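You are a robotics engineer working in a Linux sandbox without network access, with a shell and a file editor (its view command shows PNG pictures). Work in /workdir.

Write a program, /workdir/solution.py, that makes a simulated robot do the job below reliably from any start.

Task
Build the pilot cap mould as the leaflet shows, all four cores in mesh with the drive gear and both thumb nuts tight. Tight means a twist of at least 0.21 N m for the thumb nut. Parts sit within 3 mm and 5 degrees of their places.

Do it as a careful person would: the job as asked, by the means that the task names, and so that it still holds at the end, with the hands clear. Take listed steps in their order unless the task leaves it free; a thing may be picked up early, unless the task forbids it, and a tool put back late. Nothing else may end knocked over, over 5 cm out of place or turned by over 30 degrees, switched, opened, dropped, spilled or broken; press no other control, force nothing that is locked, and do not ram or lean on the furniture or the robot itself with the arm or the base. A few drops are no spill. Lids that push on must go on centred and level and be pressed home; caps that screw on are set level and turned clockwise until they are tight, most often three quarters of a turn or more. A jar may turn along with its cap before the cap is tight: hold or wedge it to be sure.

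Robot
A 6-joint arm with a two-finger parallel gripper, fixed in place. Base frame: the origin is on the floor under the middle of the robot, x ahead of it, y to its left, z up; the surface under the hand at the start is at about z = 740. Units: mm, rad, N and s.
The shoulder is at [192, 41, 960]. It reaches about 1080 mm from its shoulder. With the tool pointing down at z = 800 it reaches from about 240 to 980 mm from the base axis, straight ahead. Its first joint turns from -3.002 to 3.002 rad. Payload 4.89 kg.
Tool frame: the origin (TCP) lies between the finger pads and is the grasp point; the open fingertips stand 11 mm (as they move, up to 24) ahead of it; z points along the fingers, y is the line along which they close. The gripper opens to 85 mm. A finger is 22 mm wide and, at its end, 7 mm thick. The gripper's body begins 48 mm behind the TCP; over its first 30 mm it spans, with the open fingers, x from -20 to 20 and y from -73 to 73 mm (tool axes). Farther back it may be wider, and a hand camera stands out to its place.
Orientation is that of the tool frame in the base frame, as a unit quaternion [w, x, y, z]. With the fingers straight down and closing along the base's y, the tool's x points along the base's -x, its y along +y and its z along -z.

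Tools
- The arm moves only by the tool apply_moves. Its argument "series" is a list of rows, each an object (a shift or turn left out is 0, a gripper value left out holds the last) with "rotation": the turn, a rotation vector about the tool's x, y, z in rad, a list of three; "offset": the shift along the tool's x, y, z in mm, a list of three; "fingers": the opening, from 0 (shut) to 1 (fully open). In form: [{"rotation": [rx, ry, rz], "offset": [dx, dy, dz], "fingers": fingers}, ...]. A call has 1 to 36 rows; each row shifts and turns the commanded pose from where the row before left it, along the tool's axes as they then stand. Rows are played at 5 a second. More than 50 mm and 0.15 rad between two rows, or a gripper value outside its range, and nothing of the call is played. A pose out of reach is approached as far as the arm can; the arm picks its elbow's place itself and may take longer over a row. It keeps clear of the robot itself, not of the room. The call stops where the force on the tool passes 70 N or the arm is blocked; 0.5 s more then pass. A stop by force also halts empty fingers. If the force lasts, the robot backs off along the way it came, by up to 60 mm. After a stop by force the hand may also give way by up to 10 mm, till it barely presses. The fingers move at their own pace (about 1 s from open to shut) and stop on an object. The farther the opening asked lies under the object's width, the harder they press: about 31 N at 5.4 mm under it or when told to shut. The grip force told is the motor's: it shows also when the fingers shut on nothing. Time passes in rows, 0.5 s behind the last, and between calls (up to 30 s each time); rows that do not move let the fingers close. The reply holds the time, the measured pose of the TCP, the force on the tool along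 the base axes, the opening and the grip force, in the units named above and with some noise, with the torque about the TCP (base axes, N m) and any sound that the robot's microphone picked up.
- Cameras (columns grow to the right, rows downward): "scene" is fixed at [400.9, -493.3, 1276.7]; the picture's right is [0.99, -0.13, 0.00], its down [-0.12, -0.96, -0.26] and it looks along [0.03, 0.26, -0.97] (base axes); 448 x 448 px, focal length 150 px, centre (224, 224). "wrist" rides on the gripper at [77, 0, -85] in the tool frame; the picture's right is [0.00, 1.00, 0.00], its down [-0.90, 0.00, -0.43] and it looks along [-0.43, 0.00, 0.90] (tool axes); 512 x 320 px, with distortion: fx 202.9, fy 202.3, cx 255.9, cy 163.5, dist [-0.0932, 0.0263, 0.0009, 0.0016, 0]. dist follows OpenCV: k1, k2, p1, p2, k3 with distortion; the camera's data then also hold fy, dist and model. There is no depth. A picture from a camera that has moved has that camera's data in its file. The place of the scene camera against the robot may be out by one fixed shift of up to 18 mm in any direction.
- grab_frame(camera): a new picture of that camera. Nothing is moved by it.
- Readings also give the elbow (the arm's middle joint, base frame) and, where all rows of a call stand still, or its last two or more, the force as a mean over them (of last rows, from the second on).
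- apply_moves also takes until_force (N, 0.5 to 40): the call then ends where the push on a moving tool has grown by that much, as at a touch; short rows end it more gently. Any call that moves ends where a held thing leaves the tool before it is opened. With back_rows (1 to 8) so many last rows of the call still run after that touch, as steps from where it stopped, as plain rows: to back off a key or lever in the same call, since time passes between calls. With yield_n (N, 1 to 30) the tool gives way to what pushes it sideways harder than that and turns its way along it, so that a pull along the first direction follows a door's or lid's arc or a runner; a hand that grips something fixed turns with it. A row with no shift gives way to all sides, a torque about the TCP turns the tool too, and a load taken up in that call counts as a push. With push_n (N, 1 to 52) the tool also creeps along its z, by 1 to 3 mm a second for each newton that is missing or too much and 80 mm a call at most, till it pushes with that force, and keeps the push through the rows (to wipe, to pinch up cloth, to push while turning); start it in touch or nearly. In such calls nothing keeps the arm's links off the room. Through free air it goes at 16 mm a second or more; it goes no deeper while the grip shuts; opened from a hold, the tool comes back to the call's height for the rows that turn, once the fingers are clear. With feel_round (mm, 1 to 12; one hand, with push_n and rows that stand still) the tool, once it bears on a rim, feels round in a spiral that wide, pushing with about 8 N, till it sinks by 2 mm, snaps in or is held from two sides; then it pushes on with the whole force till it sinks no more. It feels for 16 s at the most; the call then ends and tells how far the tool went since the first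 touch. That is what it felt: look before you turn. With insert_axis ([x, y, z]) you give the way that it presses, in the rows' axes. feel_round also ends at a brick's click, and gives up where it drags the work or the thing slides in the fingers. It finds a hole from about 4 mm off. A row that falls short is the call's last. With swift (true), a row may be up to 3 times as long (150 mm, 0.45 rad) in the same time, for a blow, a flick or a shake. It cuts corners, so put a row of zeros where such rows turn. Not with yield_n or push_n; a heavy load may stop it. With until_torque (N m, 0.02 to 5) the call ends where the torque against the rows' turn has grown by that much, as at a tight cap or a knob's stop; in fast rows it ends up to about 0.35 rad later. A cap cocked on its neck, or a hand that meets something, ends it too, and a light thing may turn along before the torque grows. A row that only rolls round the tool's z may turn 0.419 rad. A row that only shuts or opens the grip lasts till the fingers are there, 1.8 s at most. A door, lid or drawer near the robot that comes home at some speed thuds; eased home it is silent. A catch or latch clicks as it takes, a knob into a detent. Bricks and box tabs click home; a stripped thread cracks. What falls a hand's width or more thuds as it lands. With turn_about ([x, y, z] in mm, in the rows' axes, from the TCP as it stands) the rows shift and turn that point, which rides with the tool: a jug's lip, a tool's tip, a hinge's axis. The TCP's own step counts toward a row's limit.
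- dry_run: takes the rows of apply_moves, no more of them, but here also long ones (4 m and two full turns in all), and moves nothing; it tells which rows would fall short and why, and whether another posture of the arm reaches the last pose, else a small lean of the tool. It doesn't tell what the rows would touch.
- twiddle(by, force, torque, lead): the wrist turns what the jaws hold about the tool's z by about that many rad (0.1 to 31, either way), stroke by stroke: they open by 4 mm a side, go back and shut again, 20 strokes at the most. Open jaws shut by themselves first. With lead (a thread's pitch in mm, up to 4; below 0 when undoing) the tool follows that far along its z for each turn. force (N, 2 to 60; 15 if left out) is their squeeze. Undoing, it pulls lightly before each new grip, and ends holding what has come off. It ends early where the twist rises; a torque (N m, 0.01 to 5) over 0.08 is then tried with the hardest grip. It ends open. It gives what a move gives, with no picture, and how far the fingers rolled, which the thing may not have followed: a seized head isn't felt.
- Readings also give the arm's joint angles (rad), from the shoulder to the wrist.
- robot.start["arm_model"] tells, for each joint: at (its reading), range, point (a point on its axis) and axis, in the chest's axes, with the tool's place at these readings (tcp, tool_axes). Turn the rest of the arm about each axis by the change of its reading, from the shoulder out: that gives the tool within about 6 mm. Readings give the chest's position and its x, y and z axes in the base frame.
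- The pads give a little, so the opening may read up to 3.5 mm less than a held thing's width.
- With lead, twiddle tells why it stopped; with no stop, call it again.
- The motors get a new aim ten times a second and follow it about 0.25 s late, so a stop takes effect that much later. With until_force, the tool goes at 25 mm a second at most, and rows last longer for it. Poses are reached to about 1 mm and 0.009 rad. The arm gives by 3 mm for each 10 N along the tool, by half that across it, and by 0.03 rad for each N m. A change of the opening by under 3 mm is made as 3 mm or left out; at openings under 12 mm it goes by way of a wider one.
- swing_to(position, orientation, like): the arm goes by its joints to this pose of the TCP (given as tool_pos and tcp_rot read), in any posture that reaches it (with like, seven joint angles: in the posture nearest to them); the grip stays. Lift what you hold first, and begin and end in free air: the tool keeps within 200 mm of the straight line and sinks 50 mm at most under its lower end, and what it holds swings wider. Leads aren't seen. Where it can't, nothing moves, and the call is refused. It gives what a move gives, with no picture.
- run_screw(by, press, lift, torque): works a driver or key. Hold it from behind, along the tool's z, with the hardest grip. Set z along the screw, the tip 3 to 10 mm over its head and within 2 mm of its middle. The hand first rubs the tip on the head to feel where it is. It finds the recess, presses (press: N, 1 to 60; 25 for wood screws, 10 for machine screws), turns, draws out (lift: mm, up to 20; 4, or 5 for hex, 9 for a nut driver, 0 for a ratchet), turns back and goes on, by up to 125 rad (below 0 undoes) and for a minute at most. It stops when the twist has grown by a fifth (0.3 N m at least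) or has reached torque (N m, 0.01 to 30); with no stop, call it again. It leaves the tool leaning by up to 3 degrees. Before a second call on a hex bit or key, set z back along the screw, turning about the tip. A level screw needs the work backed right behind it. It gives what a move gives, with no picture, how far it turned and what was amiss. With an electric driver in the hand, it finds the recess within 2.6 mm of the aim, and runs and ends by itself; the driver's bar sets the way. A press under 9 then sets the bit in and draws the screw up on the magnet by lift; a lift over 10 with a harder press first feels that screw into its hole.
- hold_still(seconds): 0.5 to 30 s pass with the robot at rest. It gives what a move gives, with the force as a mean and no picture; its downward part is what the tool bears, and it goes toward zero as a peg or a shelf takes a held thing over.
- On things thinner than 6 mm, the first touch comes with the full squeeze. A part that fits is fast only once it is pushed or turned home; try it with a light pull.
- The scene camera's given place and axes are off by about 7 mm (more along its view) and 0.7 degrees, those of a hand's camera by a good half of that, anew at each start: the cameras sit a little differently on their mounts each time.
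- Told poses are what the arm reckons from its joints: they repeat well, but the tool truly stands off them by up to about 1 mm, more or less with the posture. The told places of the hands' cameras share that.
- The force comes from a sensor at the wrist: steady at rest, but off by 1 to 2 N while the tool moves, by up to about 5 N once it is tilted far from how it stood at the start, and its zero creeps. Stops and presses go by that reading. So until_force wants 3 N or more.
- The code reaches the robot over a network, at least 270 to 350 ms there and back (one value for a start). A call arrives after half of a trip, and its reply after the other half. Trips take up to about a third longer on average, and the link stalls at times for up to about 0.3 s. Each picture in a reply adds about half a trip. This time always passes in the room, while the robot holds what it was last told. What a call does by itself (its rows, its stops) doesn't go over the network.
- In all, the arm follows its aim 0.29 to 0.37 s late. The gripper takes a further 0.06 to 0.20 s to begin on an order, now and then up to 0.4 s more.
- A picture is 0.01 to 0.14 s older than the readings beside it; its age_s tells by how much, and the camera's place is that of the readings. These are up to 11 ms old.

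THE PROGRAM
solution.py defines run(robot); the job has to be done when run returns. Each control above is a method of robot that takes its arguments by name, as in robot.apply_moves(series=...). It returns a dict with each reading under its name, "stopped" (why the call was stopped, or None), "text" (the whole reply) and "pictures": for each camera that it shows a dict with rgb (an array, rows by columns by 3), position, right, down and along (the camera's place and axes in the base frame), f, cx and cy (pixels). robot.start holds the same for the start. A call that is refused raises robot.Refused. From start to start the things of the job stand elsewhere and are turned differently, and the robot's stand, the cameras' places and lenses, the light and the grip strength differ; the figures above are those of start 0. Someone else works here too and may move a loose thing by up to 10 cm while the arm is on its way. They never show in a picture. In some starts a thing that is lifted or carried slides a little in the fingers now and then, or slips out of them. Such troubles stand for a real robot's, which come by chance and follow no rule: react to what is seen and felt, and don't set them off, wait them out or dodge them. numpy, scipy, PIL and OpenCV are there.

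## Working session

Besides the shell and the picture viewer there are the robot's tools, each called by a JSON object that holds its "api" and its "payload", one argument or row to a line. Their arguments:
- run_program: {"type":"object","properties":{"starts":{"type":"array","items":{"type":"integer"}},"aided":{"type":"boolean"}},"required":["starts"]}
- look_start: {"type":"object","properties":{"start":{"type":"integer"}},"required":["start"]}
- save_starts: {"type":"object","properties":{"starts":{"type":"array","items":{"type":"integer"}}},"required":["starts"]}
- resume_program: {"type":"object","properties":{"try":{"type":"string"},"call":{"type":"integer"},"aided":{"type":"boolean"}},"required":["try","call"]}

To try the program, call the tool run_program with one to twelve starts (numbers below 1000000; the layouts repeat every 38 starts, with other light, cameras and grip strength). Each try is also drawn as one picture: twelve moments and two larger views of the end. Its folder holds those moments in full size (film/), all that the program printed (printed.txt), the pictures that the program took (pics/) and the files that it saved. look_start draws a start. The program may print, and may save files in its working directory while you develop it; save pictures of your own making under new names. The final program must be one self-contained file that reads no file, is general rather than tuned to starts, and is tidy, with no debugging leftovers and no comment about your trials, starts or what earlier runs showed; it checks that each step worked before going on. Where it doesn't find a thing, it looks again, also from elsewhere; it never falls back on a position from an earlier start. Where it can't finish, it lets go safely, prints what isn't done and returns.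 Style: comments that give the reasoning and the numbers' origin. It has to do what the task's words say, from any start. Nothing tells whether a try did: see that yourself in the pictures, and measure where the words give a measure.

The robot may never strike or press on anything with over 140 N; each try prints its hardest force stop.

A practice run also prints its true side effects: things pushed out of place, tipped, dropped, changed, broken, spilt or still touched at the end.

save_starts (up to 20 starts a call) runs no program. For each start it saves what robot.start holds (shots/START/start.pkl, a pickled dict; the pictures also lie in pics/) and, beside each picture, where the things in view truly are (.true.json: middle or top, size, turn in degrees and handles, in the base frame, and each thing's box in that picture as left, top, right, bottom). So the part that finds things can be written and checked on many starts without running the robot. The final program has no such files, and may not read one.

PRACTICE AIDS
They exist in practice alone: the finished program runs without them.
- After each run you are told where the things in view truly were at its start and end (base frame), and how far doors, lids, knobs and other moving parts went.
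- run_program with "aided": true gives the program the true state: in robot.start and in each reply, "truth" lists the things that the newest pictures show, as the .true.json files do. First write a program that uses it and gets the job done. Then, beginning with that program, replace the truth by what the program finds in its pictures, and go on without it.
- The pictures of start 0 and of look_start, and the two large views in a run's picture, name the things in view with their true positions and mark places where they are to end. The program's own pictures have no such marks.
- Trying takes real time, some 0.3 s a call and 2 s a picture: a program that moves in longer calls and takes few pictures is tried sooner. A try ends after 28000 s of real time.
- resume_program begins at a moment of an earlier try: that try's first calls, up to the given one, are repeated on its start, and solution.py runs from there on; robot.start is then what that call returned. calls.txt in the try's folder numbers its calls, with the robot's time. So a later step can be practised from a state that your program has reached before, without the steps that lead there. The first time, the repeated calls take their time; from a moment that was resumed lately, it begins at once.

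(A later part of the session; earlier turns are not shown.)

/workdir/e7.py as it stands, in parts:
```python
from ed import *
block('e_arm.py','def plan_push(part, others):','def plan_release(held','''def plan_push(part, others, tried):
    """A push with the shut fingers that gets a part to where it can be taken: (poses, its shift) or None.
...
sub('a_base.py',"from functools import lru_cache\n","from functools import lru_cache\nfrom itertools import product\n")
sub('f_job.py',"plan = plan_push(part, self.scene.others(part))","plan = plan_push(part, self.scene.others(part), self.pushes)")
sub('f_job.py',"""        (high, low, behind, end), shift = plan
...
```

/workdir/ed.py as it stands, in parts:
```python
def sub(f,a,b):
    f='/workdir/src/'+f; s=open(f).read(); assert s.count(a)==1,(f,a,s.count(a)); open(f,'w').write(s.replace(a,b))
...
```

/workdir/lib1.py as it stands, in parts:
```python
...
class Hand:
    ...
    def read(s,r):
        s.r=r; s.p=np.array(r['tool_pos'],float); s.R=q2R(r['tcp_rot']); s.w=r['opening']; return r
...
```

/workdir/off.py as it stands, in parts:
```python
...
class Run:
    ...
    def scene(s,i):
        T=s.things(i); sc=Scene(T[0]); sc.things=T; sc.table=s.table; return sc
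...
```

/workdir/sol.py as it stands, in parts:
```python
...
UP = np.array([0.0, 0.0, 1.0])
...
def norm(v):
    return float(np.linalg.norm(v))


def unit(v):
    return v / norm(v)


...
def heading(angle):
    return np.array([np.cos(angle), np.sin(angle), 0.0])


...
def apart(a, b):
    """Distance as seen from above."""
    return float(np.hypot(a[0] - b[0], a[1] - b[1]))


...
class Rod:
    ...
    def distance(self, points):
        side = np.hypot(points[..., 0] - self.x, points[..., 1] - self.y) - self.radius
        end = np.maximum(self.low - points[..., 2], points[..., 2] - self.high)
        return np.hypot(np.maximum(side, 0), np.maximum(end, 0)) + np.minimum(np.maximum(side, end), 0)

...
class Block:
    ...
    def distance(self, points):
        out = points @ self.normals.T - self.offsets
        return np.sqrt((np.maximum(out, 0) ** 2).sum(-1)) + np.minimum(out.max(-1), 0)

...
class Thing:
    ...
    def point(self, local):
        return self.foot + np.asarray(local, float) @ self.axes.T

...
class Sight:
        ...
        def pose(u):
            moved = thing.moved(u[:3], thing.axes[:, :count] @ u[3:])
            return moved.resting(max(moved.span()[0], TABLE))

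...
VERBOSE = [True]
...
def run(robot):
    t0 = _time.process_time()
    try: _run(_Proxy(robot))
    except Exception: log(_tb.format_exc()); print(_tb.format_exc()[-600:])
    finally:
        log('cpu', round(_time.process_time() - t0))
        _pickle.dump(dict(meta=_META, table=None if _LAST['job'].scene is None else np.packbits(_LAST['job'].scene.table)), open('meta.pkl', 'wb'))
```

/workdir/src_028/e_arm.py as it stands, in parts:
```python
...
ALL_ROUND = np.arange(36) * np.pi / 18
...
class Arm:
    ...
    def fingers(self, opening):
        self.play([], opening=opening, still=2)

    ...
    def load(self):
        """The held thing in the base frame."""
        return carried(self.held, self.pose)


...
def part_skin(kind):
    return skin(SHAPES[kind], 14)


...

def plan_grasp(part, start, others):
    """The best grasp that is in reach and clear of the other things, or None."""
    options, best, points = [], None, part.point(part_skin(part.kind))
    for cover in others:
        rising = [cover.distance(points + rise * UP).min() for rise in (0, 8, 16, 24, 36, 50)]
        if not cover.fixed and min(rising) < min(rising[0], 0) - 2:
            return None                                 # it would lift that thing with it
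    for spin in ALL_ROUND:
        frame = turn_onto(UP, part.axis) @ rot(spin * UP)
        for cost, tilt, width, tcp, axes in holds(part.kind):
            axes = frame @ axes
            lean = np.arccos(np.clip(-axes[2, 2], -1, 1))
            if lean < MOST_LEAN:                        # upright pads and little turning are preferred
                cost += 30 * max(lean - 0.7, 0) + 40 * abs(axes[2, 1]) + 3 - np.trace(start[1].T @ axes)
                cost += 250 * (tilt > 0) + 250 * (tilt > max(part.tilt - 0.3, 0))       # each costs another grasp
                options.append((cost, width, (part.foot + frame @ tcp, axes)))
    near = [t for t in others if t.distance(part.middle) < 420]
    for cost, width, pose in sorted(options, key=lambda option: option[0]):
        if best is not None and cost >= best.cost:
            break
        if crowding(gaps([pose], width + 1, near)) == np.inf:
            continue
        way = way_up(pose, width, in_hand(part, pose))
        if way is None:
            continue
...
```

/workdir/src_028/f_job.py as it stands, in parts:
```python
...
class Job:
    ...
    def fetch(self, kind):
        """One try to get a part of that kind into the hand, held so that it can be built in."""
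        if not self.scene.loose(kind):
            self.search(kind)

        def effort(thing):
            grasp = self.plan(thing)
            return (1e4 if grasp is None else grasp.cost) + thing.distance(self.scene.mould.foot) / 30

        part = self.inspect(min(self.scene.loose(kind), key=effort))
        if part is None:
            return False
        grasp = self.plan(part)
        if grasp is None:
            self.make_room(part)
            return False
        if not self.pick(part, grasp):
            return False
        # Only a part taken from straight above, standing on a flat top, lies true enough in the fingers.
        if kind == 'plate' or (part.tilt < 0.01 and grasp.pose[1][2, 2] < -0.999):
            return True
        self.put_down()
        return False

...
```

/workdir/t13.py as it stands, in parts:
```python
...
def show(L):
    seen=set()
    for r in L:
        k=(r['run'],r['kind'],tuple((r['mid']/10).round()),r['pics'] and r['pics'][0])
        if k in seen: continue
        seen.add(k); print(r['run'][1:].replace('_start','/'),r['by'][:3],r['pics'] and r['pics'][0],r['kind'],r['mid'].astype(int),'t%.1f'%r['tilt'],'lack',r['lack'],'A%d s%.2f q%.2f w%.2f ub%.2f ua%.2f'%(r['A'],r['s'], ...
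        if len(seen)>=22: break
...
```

```bash
cd /workdir; cat > /tmp/p2.py <<'EOF'
from ed import *
sub('e_arm.py', '''def plan_grasp(part, start, others):
    """The best grasp that is in reach and clear of the other things, or None."""
    options, best, points = [], None, part.point(part_skin(part.kind))
''', '''def prop_of(part, others):
    """The way to a neighbour on which a standing core's teeth may rest, or None.

    The holder's top is 4 mm higher than the teeth.  Resting on that, a core leans by some
    8 degrees, which the pictures hardly show.
    """
    if part.kind != 'core' or part.tilt > 0.01:
        return None
    ring = np.array([heading(angle) for angle in ALL_ROUND])
    gap = np.min([t.distance(part.foot + 18 * ring + 26.5 * UP) for t in others], axis=0)
    toward = np.maximum(4 - gap, 0) @ ring
    return unit(toward) if norm(toward) > 0.01 else None


def plan_grasp(part, start, others):
    """The best grasp that is in reach and clear of the other things, or None."""
    options, best, points, prop = [], None, part.point(part_skin(part.kind)), prop_of(part, others)
''')
sub('e_arm.py', '''                options.append((cost, width, (part.foot + frame @ tcp, axes)))
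''', '''                if prop is not None:                    # pads that shut along a lean take it out
                    cost += 300 * (1 - abs(axes[:, 1] @ prop))
                options.append((cost, width, (part.foot + frame @ tcp, axes)))
''')
sub('f_job.py', '''        # Only a part taken from straight above, standing on a flat top, lies true enough in the fingers.
        if kind == 'plate' or (part.tilt < 0.01 and grasp.pose[1][2, 2] < -0.999):
            return True
''', '''        # Only a part taken from straight above, standing free on a flat top, lies true enough in the fingers.
        stood_free = part.tilt < 0.01 and prop_of(part, self.scene.things) is None
        if kind == 'plate' or (stood_free and grasp.pose[1][2, 2] < -0.999):
            return True
''')
EOF
PYTHONPATH=. python3 /tmp/p2.py; python3 build.py dev sol.py; cat > t17.py <<'EOF'
# which picked cores would count as propped, against their true tilt
import pickle,glob,re
from sol import *
VERBOSE[0]=False
for d in sorted(glob.glob('runs/0[123][0-9]_start*/meta.pkl')):
    run=d.split('/')[1]
    if run[:3] not in ('016','019','020','022','031'): continue
    meta=pickle.load(open(d,'rb'))['meta']; L=open(d.replace('meta.pkl','log.txt')).read().split('\n')
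    for i,l in enumerate(L):
        if l.startswith('pick core') and 'tilt 0 ' in l:
            n=next((int(x.split()[1]) for x in L[i:] if x.startswith('   pic')),None); m=meta[n]
            things=[Thing(k,f,a,x) for k,f,a,x in m['things']]
            cores=[t for t in things if t.kind=='core' and not t.fixed]
            if not cores: continue
            p=min(cores,key=lambda t:apart(t.middle,m['tcp'])); o=[t for t in things if t is not p]
            ring=np.array([heading(a) for a in ALL_ROUND]); g=[(t.distance(p.foot+18*ring+26.5*UP).min(),t.kind) for t in o]
            tt=l.split()[-1]
            if min(g)[0]<8 or tt!='t0':
                pr=prop_of(p,o); gr=plan_grasp(p,(m['tcp'],m['axes']),o)
                print(run,tt,p.foot.round(),round(min(g)[0],1),min(g)[1],None if pr is None else pr.round(2)[:2],None if gr is None or pr is None else (round(gr.cost),round(abs(gr.pose[1][:,1]@pr),2),round(gr.pose[1][2,2],2)))
EOF
python3 t17.py 2>&1 | sed 's/np.float64//g' | head -50
```

```text
016_start28 t8 [740. 153. 740.] -1.4 holder [-1. -0.] (0, (1.0), (-1.0))
016_start35 t0 [797. -69. 740.] 5.4 holder None None
016_start36 t0 [551. -77. 746.] 4.5 mould None None
019_start40 t8 [729. 126. 740.] -1.5 holder [-0.99 -0.11] (1, (1.0), (-1.0))
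019_start62 t0 [ 586. -276.  748.] 6.7 mould None None
019_start64 t0 [ 591. -184.  748.] 6.5 mould None None
019_start74 t0 [552. -78. 748.] 6.5 mould None None
020_start52 t0 [ 755. -234.  740.] 4.0 core [-1.   -0.04] (0, (1.0), (-1.0))
022_start100 t0 [ 586. -274.  748.] 6.7 mould None None
022_start102 t0 [ 591. -183.  748.] 6.5 mould None None
022_start112 t0 [551. -77. 748.] 6.5 mould None None
022_start78 t8 [727. 127. 740.] -1.5 holder [-0.99 -0.11] (1, (1.0), (-1.0))
031_start192 t8 [729. 125. 740.] -1.5 holder [-0.99 -0.1 ] (1, (1.0), (-1.0))
031_start192 t101 [ 354. -651.  740.] 2.6 spacer [ 0.61 -0.79] (1, (1.0), (-1.0))
031_start230 t8 [729. 126. 740.] -1.5 holder [-0.99 -0.11] (1, (1.0), (-1.0))
031_start238 t6 [702. 192. 740.] -1.4 holder [ 0.52 -0.85] (0, (1.0), (-1.0))
```

```bash
cd /workdir; python3 - <<'EOF'
from ed import *
sub('e_arm.py','toward = np.maximum(4 - gap, 0) @ ring','toward = np.maximum(3 - gap, 0) @ ring              # 3 mm: what its place may be out by')
EOF
python3 build.py clean clean.py; python3 lint.py clean.py; python3 build.py dev
```

```text
unused def run 1950
```

{"api": "run_program", "payload": {
  "starts": [192,238,256,287],
  "aided": true
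}}

```text
start 192: the program ran to its end; ended at 1539 s after 504 calls; force stops 0; side effects: none; picture: runs/032_start192/film.png
truly, at the start (base frame, mm): bronze bush middle [451.0, 13.0, 754.0], turned 25.0 degrees; geared core middle [757.0, -167.0, 780.0], turned 81.0 degrees; bronze bush middle [398.0, -86.0, 754.0], turned 36.0 degrees; geared core middle [537.0, 156.0, 780.0], turned 115.0 degrees; bronze bush middle [547.0, 65.0, 754.0], turned -66.0 degrees; geared core middle [727.0, 126.0, 783.0], turned 98.0 degrees; bronze bush middle [452.0, -205.0, 754.0], turned 6.0 degrees; geared core middle [693.0, -150.0, 780.0], turned 81.0 degrees; drive gear middle [357.0, -648.0, 753.0], turned -111.0 degrees; guide pillar middle [636.0, -6.0, 796.0], turned -84.0 degrees; black spacer middle [412.0, -322.0, 759.0], turned -35.0 degrees; guide pillar middle [699.0, 1.0, 796.0], turned -84.0 degrees; black spacer middle [398.0, -457.0, 759.0], turned 25.0 degrees; stripper plate middle [678.0, -655.0, 771.0], turned 65.0 degrees; thumb nut middle [715.0, -403.0, 748.0], turned -103.0 degrees; thumb nut middle [496.0, -544.0, 748.0], turned -37.0 degrees
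truly, at the end (base frame, mm): geared core middle [596.0, -280.0, 793.0], turned 94.0 degrees; geared core middle [535.0, -220.0, 793.0], turned 94.0 degrees; geared core middle [534.0, -280.0, 793.0], turned -107.0 degrees; geared core middle [595.0, -219.0, 793.0], turned 83.0 degrees; guide pillar middle [613.0, -168.0, 798.0], turned -114.0 degrees; guide pillar middle [517.0, -332.0, 798.0], turned -134.0 degrees; stripper plate middle [565.0, -250.0, 824.0], turned 90.0 degrees; thumb nut middle [565.0, -168.0, 823.0], turned -46.0 degrees; thumb nut middle [565.0, -332.0, 823.0], turned -59.0 degrees; plate rest middle [755.0, -569.0, 749.0], turned -109.0 degrees; leaflet middle [927.0, -196.0, 873.0], turned -96.0 degrees; core holder middle [661.0, 57.0, 754.0], turned -84.0 degrees
A thumb nut has taken a twist of 0.25 N m.
A thumb nut has taken a twist of 0.25 N m.
The mould is built and both thumb nuts are tight.

start 238: the program ran to its end; ended at 1695 s after 566 calls; force stops 0; side effects: none; picture: runs/032_start238/film.png
truly, at the start (base frame, mm): bronze bush middle [839.0, -105.0, 754.0], turned -65.0 degrees; geared core middle [701.0, 190.0, 783.0], turned 37.0 degrees; bronze bush middle [621.0, 218.0, 754.0], turned -45.0 degrees; geared core middle [895.0, 253.0, 780.0], turned -66.0 degrees; bronze bush middle [474.0, -146.0, 754.0], turned 118.0 degrees; geared core middle [451.0, 95.0, 780.0], turned -76.0 degrees; bronze bush middle [526.0, 234.0, 754.0], turned 128.0 degrees; geared core middle [642.0, 45.0, 780.0], turned 105.0 degrees; drive gear middle [782.0, -336.0, 753.0], turned 134.0 degrees; guide pillar middle [733.0, 25.0, 796.0], turned -90.0 degrees; black spacer middle [652.0, -497.0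, 759.0], turned -64.0 degrees; guide pillar middle [797.0, 25.0, 796.0], turned -90.0 degrees; black spacer middle [687.0, -398.0, 759.0], turned 102.0 degrees; stripper plate middle [587.0, -651.0, 758.0], turned 64.0 degrees; thumb nut middle [562.0, -522.0, 748.0], turned -173.0 degrees; thumb nut middle [655.0, -551.0, 748.0], turned -145.0 degrees
truly, at the end (base frame, mm): geared core middle [635.0, -169.0, 793.0], turned 89.0 degrees; geared core middle [634.0, -230.0, 793.0], turned 126.0 degrees; geared core middle [696.0, -230.0, 793.0], turned -112.0 degrees; geared core middle [696.0, -169.0, 793.0], turned -147.0 degrees; guide pillar middle [713.0, -118.0, 798.0], turned -110.0 degrees; guide pillar middle [617.0, -282.0, 798.0], turned -50.0 degrees; stripper plate middle [665.0, -200.0, 824.0], turned -90.0 degrees; thumb nut middle [665.0, -118.0, 823.0], turned -164.0 degrees; thumb nut middle [665.0, -282.0, 823.0], turned -158.0 degrees; plate rest middle [805.0, -500.0, 749.0], turned -90.0 degrees; leaflet middle [1016.0, -167.0, 873.0], turned -89.0 degrees; core holder middle [765.0, 85.0, 754.0], turned -90.0 degrees
A thumb nut has taken a twist of 0.3 N m.
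A nut has slipped out of the fingers.
A thumb nut has taken a twist of 0.3 N m.
The mould is built and both thumb nuts are tight.

start 256: the program ran to its end; ended at 1757 s after 591 calls; force stops 0; side effects: none; picture: runs/032_start256/film.png
truly, at the start (base frame, mm): bronze bush middle [537.0, 243.0, 754.0], turned -104.0 degrees; geared core middle [737.0, 153.0, 783.0], turned 156.0 degrees; bronze bush middle [770.0, -55.0, 754.0], turned 98.0 degrees; geared core middle [406.0, 125.0, 780.0], turned -177.0 degrees; bronze bush middle [804.0, 188.0, 754.0], turned -131.0 degrees; geared core middle [706.0, -132.0, 780.0], turned 91.0 degrees; bronze bush middle [479.0, -1.0, 754.0], turned -132.0 degrees; geared core middle [545.0, 138.0, 780.0], turned -88.0 degrees; drive gear middle [418.0, -198.0, 753.0], turned 5.0 degrees; guide pillar middle [633.0, 25.0, 796.0], turned -90.0 degrees; black spacer middle [550.0, -377.0, 759.0], turned 8.0 degrees; guide pillar middle [697.0, 25.0, 796.0], turned -90.0 degrees; black spacer middle [451.0, -386.0, 759.0], turned -50.0 degrees; stripper plate middle [628.0, -599.0, 773.0], turned -163.0 degrees; thumb nut middle [724.0, -241.0, 748.0], turned -39.0 degrees; thumb nut middle [420.0, -495.0, 748.0], turned 128.0 degrees
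truly, at the end (base frame, mm): geared core middle [535.0, -169.0, 793.0], turned 69.0 degrees; geared core middle [535.0, -230.0, 793.0], turned 78.0 degrees; geared core middle [596.0, -170.0, 793.0], turned 103.0 degrees; geared core middle [595.0, -230.0, 793.0], turned -110.0 degrees; guide pillar middle [613.0, -118.0, 798.0], turned -120.0 degrees; guide pillar middle [517.0, -282.0, 798.0], turned -140.0 degrees; stripper plate middle [565.0, -200.0, 824.0], turned -90.0 degrees; thumb nut middle [565.0, -118.0, 823.0], turned 6.0 degrees; thumb nut middle [565.0, -282.0, 823.0], turned 113.0 degrees; plate rest middle [660.0, -507.0, 749.0], turned -83.0 degrees; core holder middle [665.0, 85.0, 754.0], turned -90.0 degrees; leaflet middle [910.0, -106.0, 873.0], turned -87.0 degrees
A core has slipped out of the fingers.
A thumb nut has taken a twist of 0.3 N m.
A thumb nut has taken a twist of 0.25 N m.
The mould is built and both thumb nuts are tight.

start 287: the program ran to its end; ended at 1694 s after 560 calls; force stops 0; side effects: none; picture: runs/032_start287/film.png
truly, at the start (base frame, mm): bronze bush middle [517.0, 111.0, 754.0], turned -59.0 degrees; geared core middle [400.0, -56.0, 780.0], turned -121.0 degrees; bronze bush middle [778.0, 27.0, 754.0], turned 164.0 degrees; geared core middle [716.0, -262.0, 780.0], turned 66.0 degrees; bronze bush middle [736.0, 134.0, 754.0], turned 56.0 degrees; geared core middle [519.0, -28.0, 783.0], turned 77.0 degrees; bronze bush middle [396.0, -337.0, 754.0], turned 167.0 degrees; geared core middle [408.0, -311.0, 759.0], turned -104.0 degrees; drive gear middle [386.0, -588.0, 753.0], turned 17.0 degrees; guide pillar middle [605.0, -153.0, 796.0], turned -70.0 degrees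; black spacer middle [732.0, -422.0, 759.0], turned -48.0 degrees; guide pillar middle [665.0, -131.0, 796.0], turned -70.0 degrees; black spacer middle [701.0, -542.0, 759.0], turned -150.0 degrees; stripper plate middle [721.0, -684.0, 776.0], turned -98.0 degrees; thumb nut middle [709.0, -336.0, 748.0], turned 175.0 degrees; core holder middle [615.0, -85.0, 754.0], turned -70.0 degrees
truly, at the end (base frame, mm): geared core middle [595.0, -380.0, 793.0], turned 69.0 degrees; geared core middle [595.0, -319.0, 793.0], turned 86.0 degrees; geared core middle [535.0, -319.0, 793.0], turned -33.0 degrees; geared core middle [535.0, -380.0, 793.0], turned 56.0 degrees; guide pillar middle [613.0, -268.0, 798.0], turned -91.0 degrees; guide pillar middle [517.0, -432.0, 798.0], turned -120.0 degrees; stripper plate middle [564.0, -349.0, 824.0], turned 90.0 degrees; thumb nut middle [565.0, -268.0, 823.0], turned 138.0 degrees; thumb nut middle [565.0, -432.0, 823.0], turned -3.0 degrees; leaflet middle [879.0, -343.0, 873.0], turned -89.0 degrees; core holder middle [615.0, -85.0, 754.0], turned -70.0 degrees; plate rest middle [721.0, -684.0, 749.0], turned -98.0 degrees
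A core has slipped out of the fingers.
A thumb nut has taken a twist of 0.3 N m.
A thumb nut has taken a twist of 0.3 N m.
The mould is built and both thumb nuts are tight.
```

```bash
cd /workdir; cp v/solution_028.py solution.py; python3 brief.py 032_start192 032_start238 032_start256 032_start287 | sed 's/P[a-z][a-z]~*✓ //g'; for s in 192 238 256 287; do echo == $s; grep "^pick core\|held ERR\|^put down\|lowered core\|^seated core\|DROPPED core" runs/032_start$s/log.txt | awk '/^pick core.* t[1-9][0-9]?$/{f=1} f{print} /^seated/{f=0}' | cut -c1-110 | head -12; done
```

```text
032_start192 Pco put Ppl/11✓ cpu 74
032_start238 Pco~ put Pco put Pnu DROPPED:nut cpu 82
032_start256 Pco DROPPED:core Pco put Pco~~ put Pco/57 put Psp i cpu 107
032_start287 Pbu/29 put Pco put Pco/52 DROPPED:core Pco/52 put Ppl/11~✓ cpu 88
== 192
pick core cost 1 w 24.4 46.4 swing 0.0 tilt 0 ERR [ 1.5 -0.5 -3. ] t8
   pic 72 call 276 held ERR [ 0.2 -0.6 -4. ] t1
put down core [462. 196. 820.] 0.0
   pic 73 call 280 held ERR [ 1.1 -0.1 -3.8] t0
pick core cost 0 w 24.4 46.4 swing 0.0 tilt 0 ERR [ 0.5 -1.5  0.1] t0
   pic 78 call 297 held ERR [ 0.2 -1.4  0.1] t0
   pic 79 call 301 held ERR [ 1.1 -1.3 -0.3] t0
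   lowered core (0, 0) 21.3 [0.3 0. ]
   lowered core (0, 0) 11.4 [-0.2 -0.2]
   lowered core (0, 0) -0.1 [ 0.  -0.4]
seated core True -1.0 [-0.4, -0.3, 0.3] ERR [ 0.7 -0.9  0. ] t0
== 238
pick core cost 2 w 24.4 46.4 swing 0.0 tilt 0 ERR [ 1.2  2.2 -2.9] t6
   pic 73 call 291 held ERR [ 1.4  0.7 -3.9] t2
put down core [558.  76. 818.] 0.0
   pic 74 call 295 held ERR [ 2.2 -0.3 -3.4] t2
pick core cost 0 w 24.4 46.4 swing 0.0 tilt 0 ERR [0.3 0.6 0.1] t0
   pic 79 call 312 held ERR [0.7 0.4 0.1] t1
   pic 80 call 316 held ERR [-0.6  0.5  0. ] t1
   lowered core (0, 0) 0.2 [0.6 0.3]
seated core True -0.6 [0.5, -0.7, 0.3] ERR [0. 0. 0.] t0
== 256
pick core cost 1 w 24.4 46.4 swing 0.0 tilt 0 ERR [ 3.6  0.3 -2.9] t8
   pic 74 call 268 held ERR [ 0.7  0.3 -3.9] t1
put down core [462. 244. 819.] 0.0
   pic 75 call 272 held ERR [ 0.1  0.2 -3.8] t1
pick core cost 0 w 24.4 46.4 swing 0.0 tilt 0 ERR [2.3 0.1 0.1] t0
   pic 80 call 289 held ERR [0.7 0.1 0.1] t1
   pic 81 call 293 held ERR [-0.4 -0.3  5.7] t1
   lowered core (0, 0) 17.4 [ 0.6 -0.2]
   lowered core (0, 0) 16.5 [ 1.7 -0.3]
put down core [ 294. -404.  818.] 0.0
   pic 82 call 304 held ERR [-0.2  0.4  5.3] t2
pick core cost 0 w 24.4 46.4 swing 0.0 tilt 0 ERR [ 1.1 -1.3  0.1] t0
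== 287
pick core cost 1 w 24.4 46.4 swing 0.0 tilt 7 ERR [ 0.8 -0.2 -2.5] t7
   pic 65 call 237 held ERR [ 1.8  0.1 -2.5] t7
put down core [510. 124. 818.] 0.0
   pic 66 call 241 held ERR [ 1.2  0.3 -3.1] t1
pick core cost 0 w 24.4 46.4 swing 0.0 tilt 0 ERR [0.4 1.3 0. ] t0
   pic 71 call 258 held ERR [ 0.3  1.2 -0. ] t1
   pic 72 call 262 held ERR [ 0.5 -0.6 -0.6] t0
   lowered core (0, 0) 22.0 [-0.  -0.7]
   lowered core (0, 0) -0.2 [-2.3  0. ]
seated core True -1.0 [-0.2, -0.2, -0.2] ERR [0.3 1.6 0. ] t0
```

```bash
cd /workdir; python3 - <<'EOF'
from ed import *
sub('e_arm.py',"""    The holder's top is 4 mm higher than the teeth.  Resting on that, a core leans by some
    8 degrees, which the pictures hardly show.
""","""    The teeth are 18 mm in radius and begin 24 mm up; the holder is 28 mm high.  With them on its
    edge a core leans by some 8 degrees, which the pictures hardly show.
""")
EOF
python3 build.py clean; python3 lint.py solution.py; grep -c "DEV\|truth\|pickle" solution.py; cp solution.py v/solution_033.py; cp -r src src_033; grep -n -i "start [0-9]\|trial\|run [0-9]\|earlier" solution.py; sed -n '/^def prop_of/,/^    near = /p' solution.py
```

```text
unused def run 1950
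0
def prop_of(part, others):
    """The way to a neighbour on which a standing core's teeth may rest, or None.

    The teeth are 18 mm in radius and begin 24 mm up; the holder is 28 mm high.  With them on its
    edge a core leans by some 8 degrees, which the pictures hardly show.
    """
    if part.kind != 'core' or part.tilt > 0.01:
        return None
    ring = np.array([heading(angle) for angle in ALL_ROUND])
    gap = np.min([t.distance(part.foot + 18 * ring + 26.5 * UP) for t in others], axis=0)
    toward = np.maximum(3 - gap, 0) @ ring              # 3 mm: what its place may be out by
    return unit(toward) if norm(toward) > 0.01 else None


def plan_grasp(part, start, others):
    """The best grasp that is in reach and clear of the other things, or None."""
    options, best, points, prop = [], None, part.point(part_skin(part.kind)), prop_of(part, others)
    for cover in others:
        rising = [cover.distance(points + rise * UP).min() for rise in (0, 8, 16, 24, 36, 50)]
        if not cover.fixed and min(rising) < min(rising[0], 0) - 2:
            return None                                 # it would lift that thing with it
    for spin in ALL_ROUND:
        frame = turn_onto(UP, part.axis) @ rot(spin * UP)
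        for cost, tilt, width, tcp, axes in holds(part.kind):
            axes = frame @ axes
            lean = np.arccos(np.clip(-axes[2, 2], -1, 1))
            if lean < MOST_LEAN:                        # upright pads and little turning are preferred
                cost += 30 * max(lean - 0.7, 0) + 40 * abs(axes[2, 1]) + 3 - np.trace(start[1].T @ axes)
                cost += 250 * (tilt > 0) + 250 * (tilt > max(part.tilt - 0.3, 0))       # each costs another grasp
                if prop is not None:                    # pads that shut along a lean take it out
                    cost += 300 * (1 - abs(axes[:, 1] @ prop))
                options.append((cost, width, (part.foot + frame @ tcp, axes)))
    near = [t for t in others if t.distance(part.middle) < 420]
```

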